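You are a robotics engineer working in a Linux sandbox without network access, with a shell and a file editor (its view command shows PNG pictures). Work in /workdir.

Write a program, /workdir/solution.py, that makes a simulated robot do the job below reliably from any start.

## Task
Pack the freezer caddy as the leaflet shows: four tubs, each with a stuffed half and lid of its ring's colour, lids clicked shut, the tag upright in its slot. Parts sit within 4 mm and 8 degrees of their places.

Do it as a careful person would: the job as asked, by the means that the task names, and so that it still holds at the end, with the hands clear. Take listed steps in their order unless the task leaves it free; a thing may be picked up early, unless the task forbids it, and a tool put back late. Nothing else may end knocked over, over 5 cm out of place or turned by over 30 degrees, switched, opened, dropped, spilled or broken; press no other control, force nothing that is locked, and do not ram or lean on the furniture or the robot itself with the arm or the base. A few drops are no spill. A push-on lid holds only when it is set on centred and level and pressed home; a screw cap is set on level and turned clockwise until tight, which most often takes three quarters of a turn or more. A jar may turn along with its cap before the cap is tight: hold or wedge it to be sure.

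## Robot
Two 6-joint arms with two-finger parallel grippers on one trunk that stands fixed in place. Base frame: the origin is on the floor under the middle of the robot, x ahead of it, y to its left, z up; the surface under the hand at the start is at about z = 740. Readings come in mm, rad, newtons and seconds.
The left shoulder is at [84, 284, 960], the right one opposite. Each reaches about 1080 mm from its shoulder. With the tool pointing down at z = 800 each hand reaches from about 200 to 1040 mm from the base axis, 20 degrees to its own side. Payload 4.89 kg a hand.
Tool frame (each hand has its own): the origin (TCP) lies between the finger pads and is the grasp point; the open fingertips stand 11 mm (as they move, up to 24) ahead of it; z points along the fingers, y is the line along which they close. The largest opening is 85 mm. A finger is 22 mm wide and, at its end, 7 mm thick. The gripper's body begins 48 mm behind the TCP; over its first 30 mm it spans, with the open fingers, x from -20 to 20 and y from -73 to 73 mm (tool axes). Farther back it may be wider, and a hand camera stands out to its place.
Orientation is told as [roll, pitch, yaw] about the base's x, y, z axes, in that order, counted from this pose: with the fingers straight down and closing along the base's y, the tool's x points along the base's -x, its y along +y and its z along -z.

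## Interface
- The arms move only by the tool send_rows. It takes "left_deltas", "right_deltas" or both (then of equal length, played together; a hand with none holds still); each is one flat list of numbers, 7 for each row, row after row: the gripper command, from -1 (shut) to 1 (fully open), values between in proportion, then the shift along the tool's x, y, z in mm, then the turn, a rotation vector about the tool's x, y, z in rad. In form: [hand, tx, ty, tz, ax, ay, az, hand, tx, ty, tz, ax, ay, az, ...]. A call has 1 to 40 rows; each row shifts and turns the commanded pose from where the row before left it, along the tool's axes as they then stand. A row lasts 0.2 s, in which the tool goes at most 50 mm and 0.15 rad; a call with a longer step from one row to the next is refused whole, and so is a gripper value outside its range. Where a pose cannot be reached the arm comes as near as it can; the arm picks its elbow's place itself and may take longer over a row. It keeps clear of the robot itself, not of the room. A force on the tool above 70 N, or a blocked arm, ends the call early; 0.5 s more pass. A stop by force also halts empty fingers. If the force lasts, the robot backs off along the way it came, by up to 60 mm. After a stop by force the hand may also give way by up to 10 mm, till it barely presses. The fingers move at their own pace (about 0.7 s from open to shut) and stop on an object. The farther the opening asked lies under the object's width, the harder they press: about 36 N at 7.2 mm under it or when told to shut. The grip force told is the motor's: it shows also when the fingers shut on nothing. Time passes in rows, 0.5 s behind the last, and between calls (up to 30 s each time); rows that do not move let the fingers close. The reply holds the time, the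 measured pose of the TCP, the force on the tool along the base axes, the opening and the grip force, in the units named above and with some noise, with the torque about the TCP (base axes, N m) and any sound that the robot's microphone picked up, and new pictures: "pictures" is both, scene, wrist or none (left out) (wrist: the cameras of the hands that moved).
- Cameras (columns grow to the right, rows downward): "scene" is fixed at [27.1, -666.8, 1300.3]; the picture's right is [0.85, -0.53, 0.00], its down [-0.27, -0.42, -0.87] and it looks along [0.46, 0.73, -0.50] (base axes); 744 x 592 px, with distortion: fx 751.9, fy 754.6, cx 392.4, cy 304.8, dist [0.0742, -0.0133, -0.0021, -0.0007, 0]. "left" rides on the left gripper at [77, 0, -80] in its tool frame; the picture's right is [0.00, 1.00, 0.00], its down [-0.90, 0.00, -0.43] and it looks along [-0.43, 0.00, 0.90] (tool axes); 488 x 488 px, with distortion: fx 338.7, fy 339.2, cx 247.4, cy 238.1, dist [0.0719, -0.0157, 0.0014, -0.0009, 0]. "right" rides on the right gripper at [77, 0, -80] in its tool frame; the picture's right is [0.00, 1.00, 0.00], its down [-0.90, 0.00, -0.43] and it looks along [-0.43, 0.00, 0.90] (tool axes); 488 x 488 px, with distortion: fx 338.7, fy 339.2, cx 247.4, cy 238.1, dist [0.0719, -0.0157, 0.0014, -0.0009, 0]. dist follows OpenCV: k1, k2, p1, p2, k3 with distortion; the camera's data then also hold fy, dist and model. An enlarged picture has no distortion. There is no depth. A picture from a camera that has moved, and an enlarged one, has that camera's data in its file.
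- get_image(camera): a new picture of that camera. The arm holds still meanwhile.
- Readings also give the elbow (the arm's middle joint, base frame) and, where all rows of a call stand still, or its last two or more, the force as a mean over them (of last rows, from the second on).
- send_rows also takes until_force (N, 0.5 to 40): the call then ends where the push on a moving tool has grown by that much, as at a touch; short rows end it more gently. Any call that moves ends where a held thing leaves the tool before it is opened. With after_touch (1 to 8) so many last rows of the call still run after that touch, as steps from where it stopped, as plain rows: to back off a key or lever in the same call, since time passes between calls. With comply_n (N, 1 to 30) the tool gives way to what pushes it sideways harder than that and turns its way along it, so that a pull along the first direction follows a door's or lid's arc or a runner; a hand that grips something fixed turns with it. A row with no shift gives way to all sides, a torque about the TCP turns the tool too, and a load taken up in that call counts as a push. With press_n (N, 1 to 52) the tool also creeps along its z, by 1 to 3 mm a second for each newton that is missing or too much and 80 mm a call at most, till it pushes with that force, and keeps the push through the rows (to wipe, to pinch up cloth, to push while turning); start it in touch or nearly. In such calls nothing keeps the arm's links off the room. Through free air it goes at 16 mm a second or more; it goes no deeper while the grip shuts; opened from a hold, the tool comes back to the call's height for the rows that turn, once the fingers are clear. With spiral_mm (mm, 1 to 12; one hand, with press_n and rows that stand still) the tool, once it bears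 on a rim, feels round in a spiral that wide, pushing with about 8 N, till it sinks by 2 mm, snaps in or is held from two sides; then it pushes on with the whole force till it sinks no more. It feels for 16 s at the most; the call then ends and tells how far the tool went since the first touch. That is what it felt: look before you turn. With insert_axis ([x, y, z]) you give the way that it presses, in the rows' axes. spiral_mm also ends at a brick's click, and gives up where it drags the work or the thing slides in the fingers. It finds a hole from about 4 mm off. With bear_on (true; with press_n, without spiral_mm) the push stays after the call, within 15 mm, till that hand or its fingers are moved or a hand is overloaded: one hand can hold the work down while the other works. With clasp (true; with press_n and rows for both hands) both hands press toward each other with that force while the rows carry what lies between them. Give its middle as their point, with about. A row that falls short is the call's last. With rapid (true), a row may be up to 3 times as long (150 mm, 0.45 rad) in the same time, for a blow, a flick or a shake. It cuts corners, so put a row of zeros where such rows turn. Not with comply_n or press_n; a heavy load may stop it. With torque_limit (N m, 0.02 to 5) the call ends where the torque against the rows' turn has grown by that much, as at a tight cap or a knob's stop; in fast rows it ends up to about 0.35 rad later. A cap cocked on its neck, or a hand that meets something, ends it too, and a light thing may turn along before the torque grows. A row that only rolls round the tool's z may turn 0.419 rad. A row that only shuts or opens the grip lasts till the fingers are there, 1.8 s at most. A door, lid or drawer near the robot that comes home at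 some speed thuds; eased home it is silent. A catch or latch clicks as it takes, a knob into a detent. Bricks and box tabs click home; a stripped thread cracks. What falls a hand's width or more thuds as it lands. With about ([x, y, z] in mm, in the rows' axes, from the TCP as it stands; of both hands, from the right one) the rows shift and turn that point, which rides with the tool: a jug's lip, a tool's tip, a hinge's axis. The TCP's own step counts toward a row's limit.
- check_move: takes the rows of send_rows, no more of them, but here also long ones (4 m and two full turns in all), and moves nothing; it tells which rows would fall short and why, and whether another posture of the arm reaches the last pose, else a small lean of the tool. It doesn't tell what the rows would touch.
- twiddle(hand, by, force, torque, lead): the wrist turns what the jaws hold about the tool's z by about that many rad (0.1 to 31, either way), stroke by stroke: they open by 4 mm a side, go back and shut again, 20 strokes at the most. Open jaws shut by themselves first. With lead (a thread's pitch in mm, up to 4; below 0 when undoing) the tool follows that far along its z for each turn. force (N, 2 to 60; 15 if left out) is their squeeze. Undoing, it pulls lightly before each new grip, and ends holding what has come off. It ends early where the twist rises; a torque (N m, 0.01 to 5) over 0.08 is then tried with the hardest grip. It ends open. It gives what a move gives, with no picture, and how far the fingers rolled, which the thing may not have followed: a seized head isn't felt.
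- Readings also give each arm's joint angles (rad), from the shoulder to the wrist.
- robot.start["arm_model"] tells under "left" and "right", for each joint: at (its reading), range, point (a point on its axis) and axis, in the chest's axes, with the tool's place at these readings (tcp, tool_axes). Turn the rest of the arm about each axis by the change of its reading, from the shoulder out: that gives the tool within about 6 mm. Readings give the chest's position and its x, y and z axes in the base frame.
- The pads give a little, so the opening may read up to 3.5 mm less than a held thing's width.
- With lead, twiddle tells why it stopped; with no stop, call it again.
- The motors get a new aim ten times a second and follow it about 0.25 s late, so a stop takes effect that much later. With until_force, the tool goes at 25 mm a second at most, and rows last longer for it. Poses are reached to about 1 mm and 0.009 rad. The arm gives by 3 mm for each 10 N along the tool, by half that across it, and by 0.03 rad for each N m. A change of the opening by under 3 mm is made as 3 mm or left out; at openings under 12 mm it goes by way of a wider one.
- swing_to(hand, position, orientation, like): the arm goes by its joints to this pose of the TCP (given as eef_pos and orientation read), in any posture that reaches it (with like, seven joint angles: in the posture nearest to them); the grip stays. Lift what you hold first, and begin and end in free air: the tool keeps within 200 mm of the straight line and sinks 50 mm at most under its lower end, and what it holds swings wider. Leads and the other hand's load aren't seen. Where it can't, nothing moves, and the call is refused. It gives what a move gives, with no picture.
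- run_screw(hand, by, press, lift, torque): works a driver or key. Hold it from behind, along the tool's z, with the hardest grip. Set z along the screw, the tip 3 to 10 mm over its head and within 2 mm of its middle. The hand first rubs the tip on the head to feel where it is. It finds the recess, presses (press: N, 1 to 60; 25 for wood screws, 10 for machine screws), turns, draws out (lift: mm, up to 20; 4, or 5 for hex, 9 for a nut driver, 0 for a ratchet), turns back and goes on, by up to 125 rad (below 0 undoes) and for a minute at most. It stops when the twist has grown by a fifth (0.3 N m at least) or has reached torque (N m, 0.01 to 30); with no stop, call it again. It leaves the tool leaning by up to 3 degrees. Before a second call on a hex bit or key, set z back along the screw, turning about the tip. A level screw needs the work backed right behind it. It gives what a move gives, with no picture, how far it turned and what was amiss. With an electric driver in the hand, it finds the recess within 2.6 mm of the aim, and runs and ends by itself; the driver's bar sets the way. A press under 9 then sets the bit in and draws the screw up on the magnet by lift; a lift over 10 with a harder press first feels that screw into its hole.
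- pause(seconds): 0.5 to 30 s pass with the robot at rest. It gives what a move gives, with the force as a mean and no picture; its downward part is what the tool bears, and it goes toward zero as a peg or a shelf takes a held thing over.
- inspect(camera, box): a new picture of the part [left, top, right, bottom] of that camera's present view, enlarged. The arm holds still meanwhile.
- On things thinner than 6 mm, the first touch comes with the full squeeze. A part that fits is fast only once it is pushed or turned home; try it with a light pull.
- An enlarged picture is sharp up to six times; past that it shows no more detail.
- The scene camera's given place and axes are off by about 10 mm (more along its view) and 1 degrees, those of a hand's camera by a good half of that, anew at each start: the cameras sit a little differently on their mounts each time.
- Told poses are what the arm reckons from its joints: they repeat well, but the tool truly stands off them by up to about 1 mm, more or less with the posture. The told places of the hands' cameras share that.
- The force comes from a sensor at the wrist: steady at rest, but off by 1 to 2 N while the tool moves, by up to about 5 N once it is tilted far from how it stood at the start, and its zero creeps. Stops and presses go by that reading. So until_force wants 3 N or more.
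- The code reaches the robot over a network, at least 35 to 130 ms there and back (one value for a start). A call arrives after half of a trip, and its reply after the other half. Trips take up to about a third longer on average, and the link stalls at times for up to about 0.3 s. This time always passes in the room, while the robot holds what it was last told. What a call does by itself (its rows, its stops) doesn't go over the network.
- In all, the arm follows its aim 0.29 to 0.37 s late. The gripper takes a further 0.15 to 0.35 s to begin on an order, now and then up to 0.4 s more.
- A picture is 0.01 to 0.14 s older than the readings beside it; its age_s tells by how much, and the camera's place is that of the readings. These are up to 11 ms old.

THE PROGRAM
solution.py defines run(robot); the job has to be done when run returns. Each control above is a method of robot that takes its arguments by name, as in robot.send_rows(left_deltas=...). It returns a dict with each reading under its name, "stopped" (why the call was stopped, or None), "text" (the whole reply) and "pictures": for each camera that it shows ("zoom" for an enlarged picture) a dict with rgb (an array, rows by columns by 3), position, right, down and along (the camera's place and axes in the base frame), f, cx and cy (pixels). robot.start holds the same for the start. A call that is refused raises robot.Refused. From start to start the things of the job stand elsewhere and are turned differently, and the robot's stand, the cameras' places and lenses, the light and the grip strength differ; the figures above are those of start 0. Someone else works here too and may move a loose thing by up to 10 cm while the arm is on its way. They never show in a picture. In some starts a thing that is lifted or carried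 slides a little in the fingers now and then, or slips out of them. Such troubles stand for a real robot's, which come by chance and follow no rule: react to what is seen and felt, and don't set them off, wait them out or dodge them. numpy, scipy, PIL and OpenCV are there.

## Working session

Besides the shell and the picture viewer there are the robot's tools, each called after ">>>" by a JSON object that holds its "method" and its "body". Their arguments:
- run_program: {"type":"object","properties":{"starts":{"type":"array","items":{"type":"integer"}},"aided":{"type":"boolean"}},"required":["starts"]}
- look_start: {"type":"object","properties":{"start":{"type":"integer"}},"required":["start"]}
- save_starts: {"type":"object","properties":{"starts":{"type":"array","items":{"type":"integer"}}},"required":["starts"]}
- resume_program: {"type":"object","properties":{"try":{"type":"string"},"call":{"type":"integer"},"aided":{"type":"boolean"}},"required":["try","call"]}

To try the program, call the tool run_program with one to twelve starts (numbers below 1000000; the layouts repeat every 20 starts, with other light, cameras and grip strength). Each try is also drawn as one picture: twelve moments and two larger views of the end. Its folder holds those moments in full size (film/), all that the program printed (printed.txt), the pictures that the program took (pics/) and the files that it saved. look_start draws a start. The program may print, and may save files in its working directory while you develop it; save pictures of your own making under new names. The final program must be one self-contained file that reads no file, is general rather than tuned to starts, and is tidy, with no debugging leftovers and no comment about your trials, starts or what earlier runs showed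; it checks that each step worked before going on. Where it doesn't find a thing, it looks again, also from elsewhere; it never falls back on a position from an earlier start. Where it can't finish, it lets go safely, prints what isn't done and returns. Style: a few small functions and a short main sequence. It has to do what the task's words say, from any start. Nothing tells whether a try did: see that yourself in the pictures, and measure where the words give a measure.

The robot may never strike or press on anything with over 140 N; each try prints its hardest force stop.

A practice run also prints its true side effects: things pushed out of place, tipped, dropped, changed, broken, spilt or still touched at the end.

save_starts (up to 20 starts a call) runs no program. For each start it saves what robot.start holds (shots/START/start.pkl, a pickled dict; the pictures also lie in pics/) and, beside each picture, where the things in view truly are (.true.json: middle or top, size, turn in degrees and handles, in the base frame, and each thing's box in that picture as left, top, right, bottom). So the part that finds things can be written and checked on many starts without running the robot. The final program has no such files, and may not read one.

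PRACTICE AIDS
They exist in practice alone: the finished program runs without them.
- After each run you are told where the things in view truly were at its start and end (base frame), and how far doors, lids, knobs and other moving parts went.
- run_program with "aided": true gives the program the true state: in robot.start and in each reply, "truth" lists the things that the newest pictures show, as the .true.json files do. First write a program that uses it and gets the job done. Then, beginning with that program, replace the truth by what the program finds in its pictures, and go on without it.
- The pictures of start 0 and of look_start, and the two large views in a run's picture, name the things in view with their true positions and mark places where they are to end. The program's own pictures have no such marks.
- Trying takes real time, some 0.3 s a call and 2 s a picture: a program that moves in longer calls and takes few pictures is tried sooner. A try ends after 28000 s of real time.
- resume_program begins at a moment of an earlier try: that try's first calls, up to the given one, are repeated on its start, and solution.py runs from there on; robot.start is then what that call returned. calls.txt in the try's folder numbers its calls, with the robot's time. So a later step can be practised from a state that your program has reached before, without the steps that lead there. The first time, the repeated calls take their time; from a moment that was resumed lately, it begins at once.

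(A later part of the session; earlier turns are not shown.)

```bash
cd /workdir; ls; ls runs; ls runs/009_start0; cat gather.py
```

```text
gather.py
mont.py
mot0.py
my
pics
probe_lib.py
runs
shots
solution.py
start0
t1.py
t2.py
t3.py
t4.py
vis0.py
002_start2
003_start17
004_start2
005_start2
006_start2
007_start2
008_start2
009_start0
009_start1
009_start13
009_start14
009_start3
009_start4
calls.txt
data.pkl
film
film.png
pics
printed.txt
solution.py
import numpy as np, pickle, cv2
from scipy.spatial.transform import Rotation as Rot
R0=np.diag([-1.,1,-1])
def rot(rpy): return Rot.from_euler('xyz',rpy).as_matrix()@R0
def wrap(a,p=2*np.pi): return (a+p/2)%p-p/2
G={'truth':[],'data':[],'held':None}
def note(r):
    if r.get('truth') is not None:
        old=G['truth']; G['truth']=r['truth']
        for t in r['truth']:
            same=[o for o in G.setdefault('seen',[]) if o['name']==t['name']]
            if not any(np.linalg.norm(np.subtract(o['centre'],t['centre']))<2.5 for o in same):
                G['seen'].append(t)
                if G.get('on') and t['centre'][2]<775: print('      NEW',t['name'],t['centre'],t['yaw'],t['tilt'])
def near(name,p):
    c=[t for t in G['truth'] if t['name'].endswith(name)]
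    return min(c,key=lambda t:np.linalg.norm(np.subtract(t['centre'][:2],p[:2]))) if c else None
class Arm:
    def __init__(s,robot,h):
        s.r=robot;s.h=h;s.s=robot.start;s.sync();s.w=85;s.held=None
    def sync(s): s.p=s.pos;s.R=rot(s.s[s.h+'_orientation'])
    @property
    def pos(s): return np.array(s.s[s.h+'_eef_pos'])
    @property
    def op(s): return s.s[s.h+'_opening']
    def show(s,tag=''):
        r=s.s;h=s.h; note(r)
        extra=[l[:75] for l in r['text'].split('\n') if not l.startswith(('left','right','chest','time'))]
        inh=''
        if s.held:
            t=near(s.held,s.pos)
            if t: inh=f"IN {np.round((t['centre']-s.pos)@rot(r[h+'_orientation']),1)} y{round(wrap(t['yaw']-np.degrees(r[h+'_orientation'][2]),180))} t{t['tilt']}"
        print(h[0],tag,r['time_s'],r[h+'_eef_pos'],'e',np.round(s.pos-s.p,1),'F',r[h+'_ft_force'],'op',r[h+'_opening'],r[h+'_grip_force'],inh,extra or '')
    def go(s,p=None,yaw=None,lean=0,w=None,step=45,still=0,tag='',fine=False,**k):
        p=s.p if p is None else np.array(p,float); R=s.R if yaw is None else rot([lean,0,yaw])
        if w is not None: s.w=w
        g=float(np.clip(s.w/42.5-1,-1,1))
        for it in range(3):
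            rv=Rot.from_matrix(s.R.T@R).as_rotvec()
            n=int(max(1,np.ceil(np.linalg.norm(p-s.p)/step),np.ceil(np.linalg.norm(rv)/0.14)))
            out=[];Q=s.R
            for i in range(n):
                out+=[g]+list(Q.T@(p-s.p)/n)+list(rv/n); Q=Q@Rot.from_rotvec(rv/n).as_matrix()
            out+=[g,0,0,0,0,0,0]*(still or fine)
            s.s=s.r.send_rows(**{s.h+'_deltas':[float(x) for x in out]},**k)
            s.p=p;s.R=R; s.show(tag)
            if s.s['stopped'] or fine: s.sync()
            if not fine or np.linalg.norm(s.pos[:2]-p[:2])<.6 and not s.s['stopped']: break
        return s.s
    def z(s,z,**k): return s.go([s.p[0],s.p[1],z],**k)
    def look(s,tag):
        r=s.r.get_image(camera=s.h); note(r)
        G['data'].append(dict(tag=tag,hand=s.h,pic=r['pictures'][s.h],truth=r['truth'],pos=s.pos,rpy=s.s[s.h+'_orientation'],op=s.op))
def run(robot):
    try: main(robot)
    finally: pickle.dump(G['data'],open('data.pkl','wb'))
def main(robot):
    L,R=Arm(robot,'left'),Arm(robot,'right'); note(robot.start)
    L.z(1120);R.z(1120); L.go([450,450,1120],0); R.go([450,0,1120],0,still=1); R.look('survey')
    def caddy():
        t=near('caddy',[0,0])
        if t:
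            y=np.radians(t['yaw']); M=np.array([[np.cos(y),-np.sin(y)],[np.sin(y),np.cos(y)]]); G['cad']=(t['centre'][:2]+M@[0,13],M,y)
        return G['cad']
    def loc(x,y): c,M,_=caddy(); return c+M@[x,y]
    def home(A,look=None):
        c=caddy()[0]; A.z(max(A.p[2],900)); A.go([c[0]-80,c[1]+(330 if A is L else -330),1120],0,still=1)
        if look: A.look(look)
    for A in (R,L):
        c=caddy()[0]
        A.go([c[0]-20,c[1],1120],0)
        for dx,dy,z,yaw in ((-20,0,1000,0),(0,-25,950,1.5),(-20,0,900,0),(0,25,950,-1.5)):
            A.go([c[0]+dx,c[1]+dy,z],yaw,still=1); A.look('calib')
        home(A,'tray')
    G['on']=True
    def source(A,name):
        c=caddy()[0]
        home(A,'tray')
        ts=[t for t in G['truth'] if t['name'].endswith(name) and np.linalg.norm(t['centre'][:2]-c)>130 and (t['centre'][1]>c[1])==(A is L)]
        return ts[0] if ts else None
    def pick(A,name,side,hz,gz,wo,wc):
        for k in range(3):
            t=source(A,name)
            if t is None: return False
            for j in range(3):
                yaw=wrap(np.radians(t['yaw']),np.pi) if name[-3:] in('tag','alf') else 0
                A.go([t['centre'][0],t['centre'][1]+side*44.5,hz],yaw,lean=-side*.095,w=wo,fine=True); A.look('look '+name)
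                u=near(name,t['centre']); ok=np.linalg.norm(np.subtract(u['centre'],t['centre']))<1.5; t=u
                if ok: break
            if t['tilt']>10: print('TILTED',t); return False
            A.z(gz,until_force=6,step=10); A.look('before '+name); A.held=name
            A.go(w=wc,still=2,tag='close'); A.z(hz,step=20,tag='lift'); A.look('lifted '+name)
            t=near(name,A.pos)
            if t and t['centre'][2]>790: return True
            print('LOST'); A.held=None
        return False
    def carry(A,name,xy,yaw,side,hz):
        off=np.array([-np.sin(yaw),np.cos(yaw)])*side*44.5; fw=np.array([np.cos(yaw),np.sin(yaw)])
        A.z(880); A.go([*(loc(*xy)+off+55*fw),905],yaw,lean=-side*.095,still=1,tag='carry'); A.look('target '+name)
        A.go([*(loc(*xy)+off),880],tag='over')
        t=near(name,A.pos); tgt=loc(*xy)
        if t is None or t['centre'][2]<790: print('LOST in carry',t); A.held=None; return False
        if name[-3:] in('alf','lid'): tgt=np.array(near('freezer tub',tgt)['centre'][:2])
        d=A.pos[:2]-t['centre'][:2]
        A.go([*(tgt+d),hz],fine=True,tag='hover'); A.look('hover '+name)
        return True
    def leave(A,name,w):
        A.go(w=w,still=1,tag='open'); A.held=None; A.z(A.p[2]+25,step=8); A.z(890,still=1); A.look('after '+name)
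        t=near(name,A.pos); print('   PLACED',t['name'],t['centre'],t['yaw'],t['tilt'])
    cy=caddy()[2]
    for k in range(2):
        if pick(R,'tag',0,865,801,25,0) and carry(R,'tag',(0,-125),wrap(cy-np.pi/2,np.pi)+np.pi/2,0,835):
            R.z(790,until_force=6,step=5,tag='insert'); R.z(R.p[2]-8,still=2,tag='push'); R.z(R.p[2]+8); leave(R,'tag',20); break
    home(R)
    W=[(-55,54,'red'),(55,54,'orange'),(-55,-54,'orange'),(55,-54,'red')]
    for w in W:
        side=np.sign(loc(*w[:2])[1]-caddy()[0][1])
        for k in range(2):
            if pick(L,'freezer tub',side,865,800,24,0) and carry(L,'freezer tub',w[:2],wrap(cy-np.pi/2,np.pi),side,835):
                L.z(790,until_force=6,step=5,tag='insert'); leave(L,'freezer tub',16); break
    home(L)
    for w in W:
        A=L if w[0]<0 else R; name=w[2]+' stuffed half'
        for k in range(2):
            if pick(A,name,0,850,786,68,49) and carry(A,name,w[:2],(wrap(cy-np.pi/2,np.pi)+np.pi/2)*1-(np.pi if A is L else 0),0,850):
                A.z(780,until_force=3,step=5,tag='insert'); leave(A,name,53); break
        home(A)
    for w in W:
        name=w[2]+' tub lid'
        for k in range(2):
            if pick(R,name,0,850,780,50,0) and carry(R,name,w[:2],0,0,850):
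                R.z(815,until_force=4,step=5,tag='touch')
                for j in range(5):
                    R.z(R.p[2]-4,still=2,tag='push')
                    if 'snap' in R.s['text']: break
                R.z(R.pos[2]); leave(R,name,45); break
    home(R); R.go([*caddy()[0],1000],0,still=1); R.look('end'); home(R)
```

```bash
cd /workdir; cat vis0.py; cat t2.py; cat t3.py; cat mont.py
```

```text
import numpy as np, cv2, json, glob
from scipy.spatial.transform import Rotation as Rot
from scipy.optimize import least_squares
def load(f):
    p=json.load(open(f[:-4]+'.json')); p['rgb']=cv2.imread(f)[:,:,::-1].copy(); return p
class View:
    def __init__(s,pic,fix=np.zeros(6)):
        s.pic=pic
        A=Rot.from_matrix(np.array([pic['right'],pic['down'],pic['along']]).T).as_matrix()
        s.R=A@Rot.from_rotvec(fix[3:]).as_matrix(); s.p=np.array(pic['position'])+A@fix[:3]
        s.K=np.array([[pic['f'],0,pic['cx']],[0,pic.get('fy',pic['f']),pic['cy']],[0,0,1]])
        s.d=np.array(pic.get('dist',[0]*5),float); s.rgb=pic['rgb'].astype(np.float32)
    def project(s,P):
        c=(P-s.p)@s.R; x=c[...,0]/c[...,2]; y=c[...,1]/c[...,2]
        k1,k2,p1,p2,k3=s.d; r2=x*x+y*y; k=1+k1*r2+k2*r2*r2
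        return np.stack([s.K[0,0]*(x*k+2*p1*x*y+p2*(r2+2*x*x))+s.K[0,2], s.K[1,1]*(y*k+p1*(r2+2*y*y)+2*p2*x*y)+s.K[1,2]],-1)
    def rays(s,uv):
        n=cv2.undistortPoints(np.array(uv,float).reshape(-1,1,2),s.K,s.d).reshape(-1,2)
        return np.c_[n,np.ones(len(n))]
    def plane(s,rays,z):
        d=rays@s.R.T; return s.p+d*((z-s.p[2])/d[:,2])[:,None]
    def sample(s,im,P):
        uv=s.project(P).astype(np.float32)
        return cv2.remap(im,uv[...,0],uv[...,1],cv2.INTER_LINEAR,borderMode=cv2.BORDER_CONSTANT,borderValue=(np.nan,)*4)
    def plan(s,im,c,z,half,res,yaw=0):
        a=np.arange(-half,half+res/2,res); X,Y=np.meshgrid(a,-a)
        C,S=np.cos(yaw),np.sin(yaw)
        return s.sample(im,np.stack([c[0]+C*X-S*Y,c[1]+S*X+C*Y,np.full_like(X,z)],-1))
from vis0 import *
import pickle
D='runs/005_start2/pics/'
def ringpts(v,c,r,reach=9):
    warm=v.rgb[...,0]-v.rgb[...,2]
    a=np.linspace(0,2*np.pi,90,endpoint=False); n=np.c_[np.cos(a),np.sin(a),0*a]
    t=np.arange(-reach,reach+.01,.25)
    P=np.r_[c,766]+n[:,None]*(r+t)[None,:,None]
    pr=v.sample(warm,P); ok=np.isfinite(pr).all(1); pr=np.nan_to_num(pr)
    lo=np.percentile(pr,10,axis=1); k=pr.argmax(1); hi=pr.max(1)
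    out=[]
    for i in range(len(a)):
        if not ok[i] or hi[i]-lo[i]<35: continue
        h=(hi[i]+lo[i])/2; l=k[i]; u=k[i]
        while l>0 and pr[i,l]>h: l-=1
        while u<len(t)-1 and pr[i,u]>h: u+=1
        if l==0 or u==len(t)-1: continue
        tl=t[l]+.25*(h-pr[i,l])/(pr[i,l+1]-pr[i,l]); tu=t[u]-.25*(h-pr[i,u])/(pr[i,u-1]-pr[i,u])
        if not 4<tu-tl<7.5: continue
        out.append((*(np.r_[c,766]+n[i]*(r+(tl+tu)/2)),tu-tl))
    return np.array(out)
def wells(x):
    C,S=np.cos(x[2]),np.sin(x[2])
    return [x[:2]+np.array([[C,-S],[S,C]])@np.array([i*x[3]/2,j*x[4]/2]) for i in(-1,1) for j in(-1,1)]
fixes={}
for names in (['007_right','012_right','017_right','022_right','026_right','031_right'],['074_left','079_left','084_left','089_left','093_left','098_left']):
  pics=[load(D+n+'.png') for n in names]
  x=np.r_[499,124,np.radians(-91),110,107,49,np.zeros(6)]
  for it in range(3):
    obs=[];W=[]
    for k,p in enumerate(pics):
        v=View(p,x[6:])
        for j,c in enumerate(wells(x)):
            q=ringpts(v,c,x[5],12 if it==0 else 6)
            if len(q)>10: obs.append((k,j,v.rays(v.project(q[:,:3])))); W+=list(q[:,3])
    def res(x,use=range(6),split=False):
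        vs=[View(p,x[6:]) for p in pics]; w=wells(x)
        r=[np.linalg.norm(vs[k].plane(q,766)[:,:2]-w[j],axis=1)-x[5] for k,j,q in obs if k in use]
        return r if split else np.concatenate(r)
    x=least_squares(res,x,loss='soft_l1',f_scale=.5,x_scale='jac').x
    print(np.round(x[:6],2),np.degrees(x[2]),np.round(x[6:9],2),np.round(np.degrees(x[9:]),2),res(x).std(),np.median(W))
  print([round(r.std(),2) for r in res(x,split=True)])
  y=least_squares(lambda y:res(np.r_[y[:3],x[3:6],y[3:]],use=(0,1,2)),np.r_[x[:3],x[6:]]).x
  print('3 views',np.round(y[:3],2),np.round(y[3:6],2),np.round(np.degrees(y[6:]),2))
  fixes[names[0][4:]]=x
pickle.dump(fixes,open('my/fix2.pkl','wb'))
from vis0 import *
import pickle
D='runs/005_start2/pics/'
F=pickle.load(open('my/fix2.pkl','rb'))
def V(n,D=D): return View(load(D+n+'.png'),F['right' if 'left' not in n else 'left'][6:])
def tile(v,c,z,half,res,yaw=0,txt=''):
    im=np.nan_to_num(v.plan(v.rgb,c,z,half,res,yaw)).clip(0,255)
    im=(im*min(3,230/np.percentile(im,99))).clip(0,255).astype(np.uint8)
    n=im.shape[0]
    for k in range(-int(half)//10*10,int(half)+1,10):
        u=int(round((k+half)/res))
        cv2.line(im,(u,n//2-3),(u,n//2+3),(0,255,0),1); cv2.line(im,(n//2-3,u),(n//2+3,u),(0,255,0),1)
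    cv2.putText(im,txt,(4,14),0,.5,(0,255,0),1)
    return im
def sheet(ims,cols,f='my/m1.png'):
    while len(ims)%cols: ims.append(ims[0]*0)
    cv2.imwrite(f,np.vstack([np.hstack(ims[i:i+cols]) for i in range(0,len(ims),cols)])[:,:,::-1])
if __name__=='__main__':
    x=F['right']; C,S=np.cos(x[2]),np.sin(x[2]); sc=x[:2]+np.array([S,-C])*124
    ims=[tile(V(n),sc,766,50,.2,x[2],n) for n in('031_right','026_right','022_right')]
    v=V('012_zoom','runs/004_start2/pics/'); ims.append(tile(v,sc,766,50,.2,x[2]))
    ims+= [tile(V(n),(380,-114),777,50,.2,0,n) for n in('052_right','057_right','043_right')]
    ims+= [tile(V(n),(382,-263),777,50,.2,0,n) for n in('048_right','043_right')]
    sheet(ims,3)
    ims= [tile(V(n),(484,-125),754,60,.24,0,n) for n in('062_right','067_right','052_right')]
    ims+= [tile(V(n),(484,-125),774,60,.24,0,n) for n in('062_right','067_right','052_right')]
    ims+= [tile(V(n),(453,394),796,60,.24,0,n) for n in('110_left','114_left','119_left')]
    sheet(ims,3,'my/m2.png')
import sys,cv2,numpy as np
out=sys.argv[1]; cols=int(sys.argv[2]); fs=sys.argv[3:]
ims=[cv2.imread(f) for f in fs]
H=max(i.shape[0] for i in ims);W=max(i.shape[1] for i in ims)
rows=(len(ims)+cols-1)//cols
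m=np.zeros((rows*H,cols*W,3),np.uint8)
for k,(i,f) in enumerate(zip(ims,fs)):
    r,c=divmod(k,cols); m[r*H:r*H+i.shape[0],c*W:c*W+i.shape[1]]=i
    cv2.putText(m,f.split('/')[-1][:-4],(c*W+4,r*H+14),0,0.5,(0,255,0),1)
s=min(1,1600/m.shape[1],1600/m.shape[0])
if s<1: m=cv2.resize(m,None,fx=s,fy=s,interpolation=cv2.INTER_AREA)
cv2.imwrite(out,m)
```

```bash
cd /workdir; for s in 0 1 3 4 13 14; do echo "== $s"; grep -n -E "NEW|LOST|TILTED|left the tool|PLACED" runs/009_start$s/printed.txt | cut -c1-150; done
```

```text
== 0
35:   PLACED freezer tag [600.0, 132.0, 776.0] 93.0 0
50:      NEW freezer tub [425.0, 68.0, 771.0] -116.0 0
55:   PLACED freezer tub [425.0, 68.0, 771.0] -116.0 0
67:      NEW freezer tub [419.0, 178.0, 771.0] 162.0 0
72:   PLACED freezer tub [419.0, 178.0, 771.0] 163.0 0
86:      NEW freezer tub [533.0, 74.0, 771.0] -95.0 0
91:   PLACED freezer tub [533.0, 74.0, 771.0] -95.0 0
105:      NEW freezer tub [527.0, 184.0, 772.0] -98.0 1
110:   PLACED freezer tub [526.0, 184.0, 771.0] -98.0 0
126:      NEW red stuffed half [425.0, 69.0, 770.0] -95.0 0
131:   PLACED red stuffed half [425.0, 69.0, 768.0] -95.0 0
147:      NEW orange stuffed half [419.0, 178.0, 769.0] 94.0 0
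152:   PLACED orange stuffed half [419.0, 178.0, 768.0] 94.0 0
167:      NEW orange stuffed half [533.0, 74.0, 769.0] -87.0 0
172:   PLACED orange stuffed half [533.0, 74.0, 768.0] -87.0 0
188:      NEW red stuffed half [527.0, 184.0, 770.0] 93.0 0
193:   PLACED red stuffed half [527.0, 184.0, 768.0] 93.0 0
215:   PLACED red tub lid [425.0, 68.0, 805.0] -88.0 0
231:      NEW orange stuffed half [419.0, 181.0, 768.0] 94.0 0
237:   PLACED orange tub lid [419.0, 178.0, 805.0] -88.0 0
257:   PLACED orange tub lid [533.0, 74.0, 805.0] -87.0 0
279:   PLACED red tub lid [527.0, 184.0, 805.0] -88.0 0
== 1
35:   PLACED freezer tag [490.0, -31.0, 776.0] 95.0 0
50:      NEW freezer tub [663.0, 40.0, 771.0] -85.0 1
55:   PLACED freezer tub [663.0, 40.0, 771.0] -85.0 0
58:      NEW freezer tub [670.0, 263.0, 770.0] -90.0 0
60:      NEW freezer tub [667.0, 277.0, 770.0] -89.0 0
73:      NEW freezer tub [673.0, -70.0, 771.0] -81.0 0
78:   PLACED freezer tub [672.0, -70.0, 771.0] -81.0 0
93:      NEW freezer tub [556.0, 31.0, 771.0] -85.0 0
98:   PLACED freezer tub [556.0, 31.0, 771.0] -85.0 0
110:      NEW freezer tub [565.0, -79.0, 771.0] -86.0 0
115:   PLACED freezer tub [565.0, -79.0, 771.0] -86.0 0
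131:      NEW red stuffed half [664.0, 39.0, 769.0] -86.0 0
136:   PLACED red stuffed half [664.0, 39.0, 768.0] -86.0 0
150:      NEW orange stuffed half [672.0, -70.0, 769.0] 95.0 0
155:   PLACED orange stuffed half [672.0, -70.0, 768.0] 95.0 0
168:      NEW orange stuffed half [556.0, 31.0, 770.0] -85.0 0
173:   PLACED orange stuffed half [557.0, 31.0, 768.0] -85.0 0
187:      NEW red stuffed half [566.0, -79.0, 770.0] 95.0 0
192:   PLACED red stuffed half [566.0, -79.0, 768.0] 95.0 0
214:   PLACED red tub lid [663.0, 40.0, 805.0] -83.0 0
234:   PLACED orange tub lid [672.0, -70.0, 805.0] -86.0 0
247:      NEW orange stuffed half [557.0, 33.0, 768.0] -85.0 0
254:   PLACED orange tub lid [556.0, 32.0, 805.0] -86.0 0
275:   PLACED red tub lid [567.0, -78.0, 805.0] -86.0 0
== 3
36:   PLACED freezer tag [715.0, 132.0, 776.0] 94.0 0
52:      NEW freezer tub [541.0, 64.0, 771.0] -76.0 0
57:   PLACED freezer tub [541.0, 64.0, 771.0] -76.0 0
71:      NEW freezer tub [534.0, 175.0, 771.0] -78.0 0
76:   PLACED freezer tub [534.0, 175.0, 771.0] -78.0 0
88:      NEW freezer tub [649.0, 72.0, 771.0] -78.0 0
93:   PLACED freezer tub [649.0, 72.0, 771.0] -78.0 0
106:      NEW freezer tub [641.0, 183.0, 771.0] -76.0 0
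111:   PLACED freezer tub [641.0, 183.0, 771.0] -76.0 0
119:      NEW red stuffed half [444.0, 402.0, 763.0] 13.0 0
123:LOST
135:      NEW red stuffed half [541.0, 64.0, 770.0] -86.0 0
140:   PLACED red stuffed half [541.0, 64.0, 768.0] -86.0 0
149:r close 242.5 [470.5, -113.7, 786.9] e [-0.5 -0.4  0.9] F [0.3, 0.3, 0.7] op 49.6 0.1 IN [-0.5 -0.2 23.9] y0 t0 ['stopped in row 3 (right hand): t
155:      NEW orange stuffed half [535.0, 175.0, 769.0] 94.0 0
160:   PLACED orange stuffed half [535.0, 175.0, 768.0] 94.0 0
175:      NEW orange stuffed half [649.0, 72.0, 770.0] -86.0 0
180:   PLACED orange stuffed half [649.0, 72.0, 768.0] -86.0 0
188:r close 303.9 [483.5, -261.2, 787.0] e [ 0.  -0.1  1. ] F [0.5, 0.5, 0.3] op 48.8 0.1 IN [ 0.5  0.1 24. ] y0 t0 ['stopped in row 3 (right hand): t
194:      NEW red stuffed half [641.0, 183.0, 770.0] 94.0 0
199:   PLACED red stuffed half [640.0, 183.0, 768.0] 94.0 0
220:   PLACED red tub lid [541.0, 63.0, 805.0] -85.0 0
242:   PLACED orange tub lid [534.0, 175.0, 805.0] -84.0 0
264:   PLACED orange tub lid [650.0, 73.0, 805.0] -85.0 0
286:   PLACED red tub lid [641.0, 183.0, 805.0] -85.0 0
== 4
36:   PLACED freezer tag [342.0, 16.0, 776.0] 94.0 0
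52:      NEW freezer tub [517.0, 82.0, 772.0] -79.0 1
57:   PLACED freezer tub [517.0, 83.0, 771.0] -78.0 0
69:      NEW freezer tub [525.0, -27.0, 771.0] -82.0 0
74:   PLACED freezer tub [525.0, -27.0, 771.0] -81.0 0
86:      NEW freezer tub [411.0, 76.0, 771.0] -79.0 0
91:   PLACED freezer tub [411.0, 76.0, 771.0] -79.0 0
104:      NEW freezer tub [417.0, -34.0, 771.0] -80.0 0
109:   PLACED freezer tub [417.0, -34.0, 771.0] -80.0 0
119:LOST
127:LOST
136:LOST
143:LOST
151:LOST
158:LOST
172:      NEW orange stuffed half [526.0, -27.0, 769.0] 93.0 0
177:   PLACED orange stuffed half [526.0, -27.0, 768.0] 93.0 0
193:      NEW orange stuffed half [411.0, 76.0, 770.0] -87.0 0
198:   PLACED orange stuffed half [411.0, 76.0, 768.0] -87.0 0
214:      NEW red stuffed half [417.0, -33.0, 770.0] -86.0 0
219:   PLACED red stuffed half [417.0, -34.0, 768.0] -86.0 0
241:   PLACED red tub lid [517.0, 83.0, 805.0] -86.0 0
245:      NEW orange tub lid [460.0, -216.0, 759.0] -86.0 0
249:LOST
268:   PLACED orange tub lid [525.0, -26.0, 805.0] -83.0 0
290:   PLACED orange tub lid [411.0, 76.0, 805.0] -87.0 0
311:   PLACED red tub lid [417.0, -33.0, 805.0] -86.0 0
== 13
36:   PLACED freezer tag [405.0, 53.0, 776.0] 91.0 0
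52:      NEW freezer tub [584.0, 112.0, 771.0] -88.0 0
57:   PLACED freezer tub [584.0, 112.0, 771.0] -88.0 0
69:      NEW freezer tub [585.0, 1.0, 771.0] -88.0 0
74:   PLACED freezer tub [586.0, 1.0, 771.0] -88.0 0
86:      NEW freezer tub [476.0, 109.0, 771.0] -89.0 0
91:   PLACED freezer tub [476.0, 109.0, 771.0] -89.0 0
104:      NEW freezer tub [478.0, 0.0, 771.0] -88.0 0
109:   PLACED freezer tub [478.0, 0.0, 771.0] -88.0 0
125:      NEW red stuffed half [584.0, 112.0, 771.0] -89.0 0
127:      NEW red stuffed half [584.0, 112.0, 768.0] -88.0 0
131:   PLACED red stuffed half [584.0, 112.0, 768.0] -88.0 0
147:      NEW orange stuffed half [586.0, 1.0, 771.0] 91.0 0
149:      NEW orange stuffed half [586.0, 1.0, 768.0] 91.0 0
153:   PLACED orange stuffed half [586.0, 1.0, 768.0] 91.0 0
170:      NEW orange stuffed half [475.0, 109.0, 769.0] -89.0 0
175:   PLACED orange stuffed half [475.0, 109.0, 768.0] -88.0 0
191:      NEW red stuffed half [478.0, 0.0, 770.0] -88.0 0
196:   PLACED red stuffed half [478.0, 0.0, 768.0] -88.0 0
219:   PLACED red tub lid [585.0, 112.0, 805.0] -86.0 0
241:   PLACED orange tub lid [587.0, 1.0, 805.0] -86.0 0
263:   PLACED orange tub lid [476.0, 110.0, 805.0] -86.0 0
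285:   PLACED red tub lid [478.0, 0.0, 805.0] -86.0 0
== 14
36:   PLACED freezer tag [669.0, 42.0, 776.0] 80.0 0
52:      NEW freezer tub [482.0, 18.0, 771.0] -100.0 0
57:   PLACED freezer tub [482.0, 18.0, 771.0] -100.0 0
71:      NEW freezer tub [503.0, 127.0, 771.0] 172.0 0
76:   PLACED freezer tub [503.0, 126.0, 771.0] 172.0 0
88:      NEW freezer tub [591.0, -1.0, 771.0] -100.0 0
93:   PLACED freezer tub [591.0, -1.0, 771.0] -100.0 0
105:      NEW freezer tub [608.0, 108.0, 771.0] -98.0 0
110:   PLACED freezer tub [608.0, 108.0, 771.0] -98.0 0
119:l close 201.0 [437.5, 437.2, 786.7] e [-0.4 -0.2  0.7] F [-0.3, -0.5, 0.5] op 50.8 5.4 IN [-0.5 -0.3 23.7] y0 t0 ['stopped in row 3 (left hand): t
125:      NEW red stuffed half [482.0, 18.0, 771.0] -101.0 0
127:      NEW red stuffed half [482.0, 18.0, 768.0] -101.0 0
131:   PLACED red stuffed half [482.0, 18.0, 768.0] -101.0 0
145:      NEW orange stuffed half [503.0, 126.0, 770.0] 80.0 0
150:   PLACED orange stuffed half [503.0, 126.0, 768.0] 80.0 0
164:      NEW orange stuffed half [591.0, -1.0, 769.0] -100.0 0
169:   PLACED orange stuffed half [591.0, -1.0, 768.0] -100.0 0
177:r close 295.2 [468.0, -340.0, 786.2] e [ 0.  -0.1  0.2] F [0.8, -0.1, 0.3] op 55.2 1.7 IN [-0.   0.1 23.2] y0 t0 ['stopped in row 3 (right hand): 
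178:      NEW red stuffed half [461.0, -335.0, 763.0] -158.0 0
179:r lift 296.8 [467.7, -339.9, 850.1] e [-0.3  0.1  0.1] F [-0.1, 0.4, -0.2] op 49.3 0.1 IN [ 4.6  7.1 87.1] y3 t0 ['stopped in row 4 (right hand): 
180:LOST
185:r close 308.3 [460.8, -335.0, 786.5] e [-0.4  0.1  0.5] F [0.6, 0.2, 0.5] op 51.1 5.0 IN [-0.5  0.8 22.5] y0 t0 ['stopped in row 3 (right hand): t
192:      NEW red stuffed half [608.0, 108.0, 769.0] -100.0 0
197:   PLACED red stuffed half [608.0, 108.0, 768.0] -100.0 0
220:   PLACED red tub lid [482.0, 18.0, 805.0] -89.0 0
237:      NEW orange stuffed half [504.0, 128.0, 768.0] 80.0 0
243:   PLACED orange tub lid [504.0, 128.0, 805.0] -89.0 0
264:   PLACED orange tub lid [591.0, -1.0, 805.0] -89.0 0
285:   PLACED red tub lid [609.0, 109.0, 805.0] -89.0 0
```

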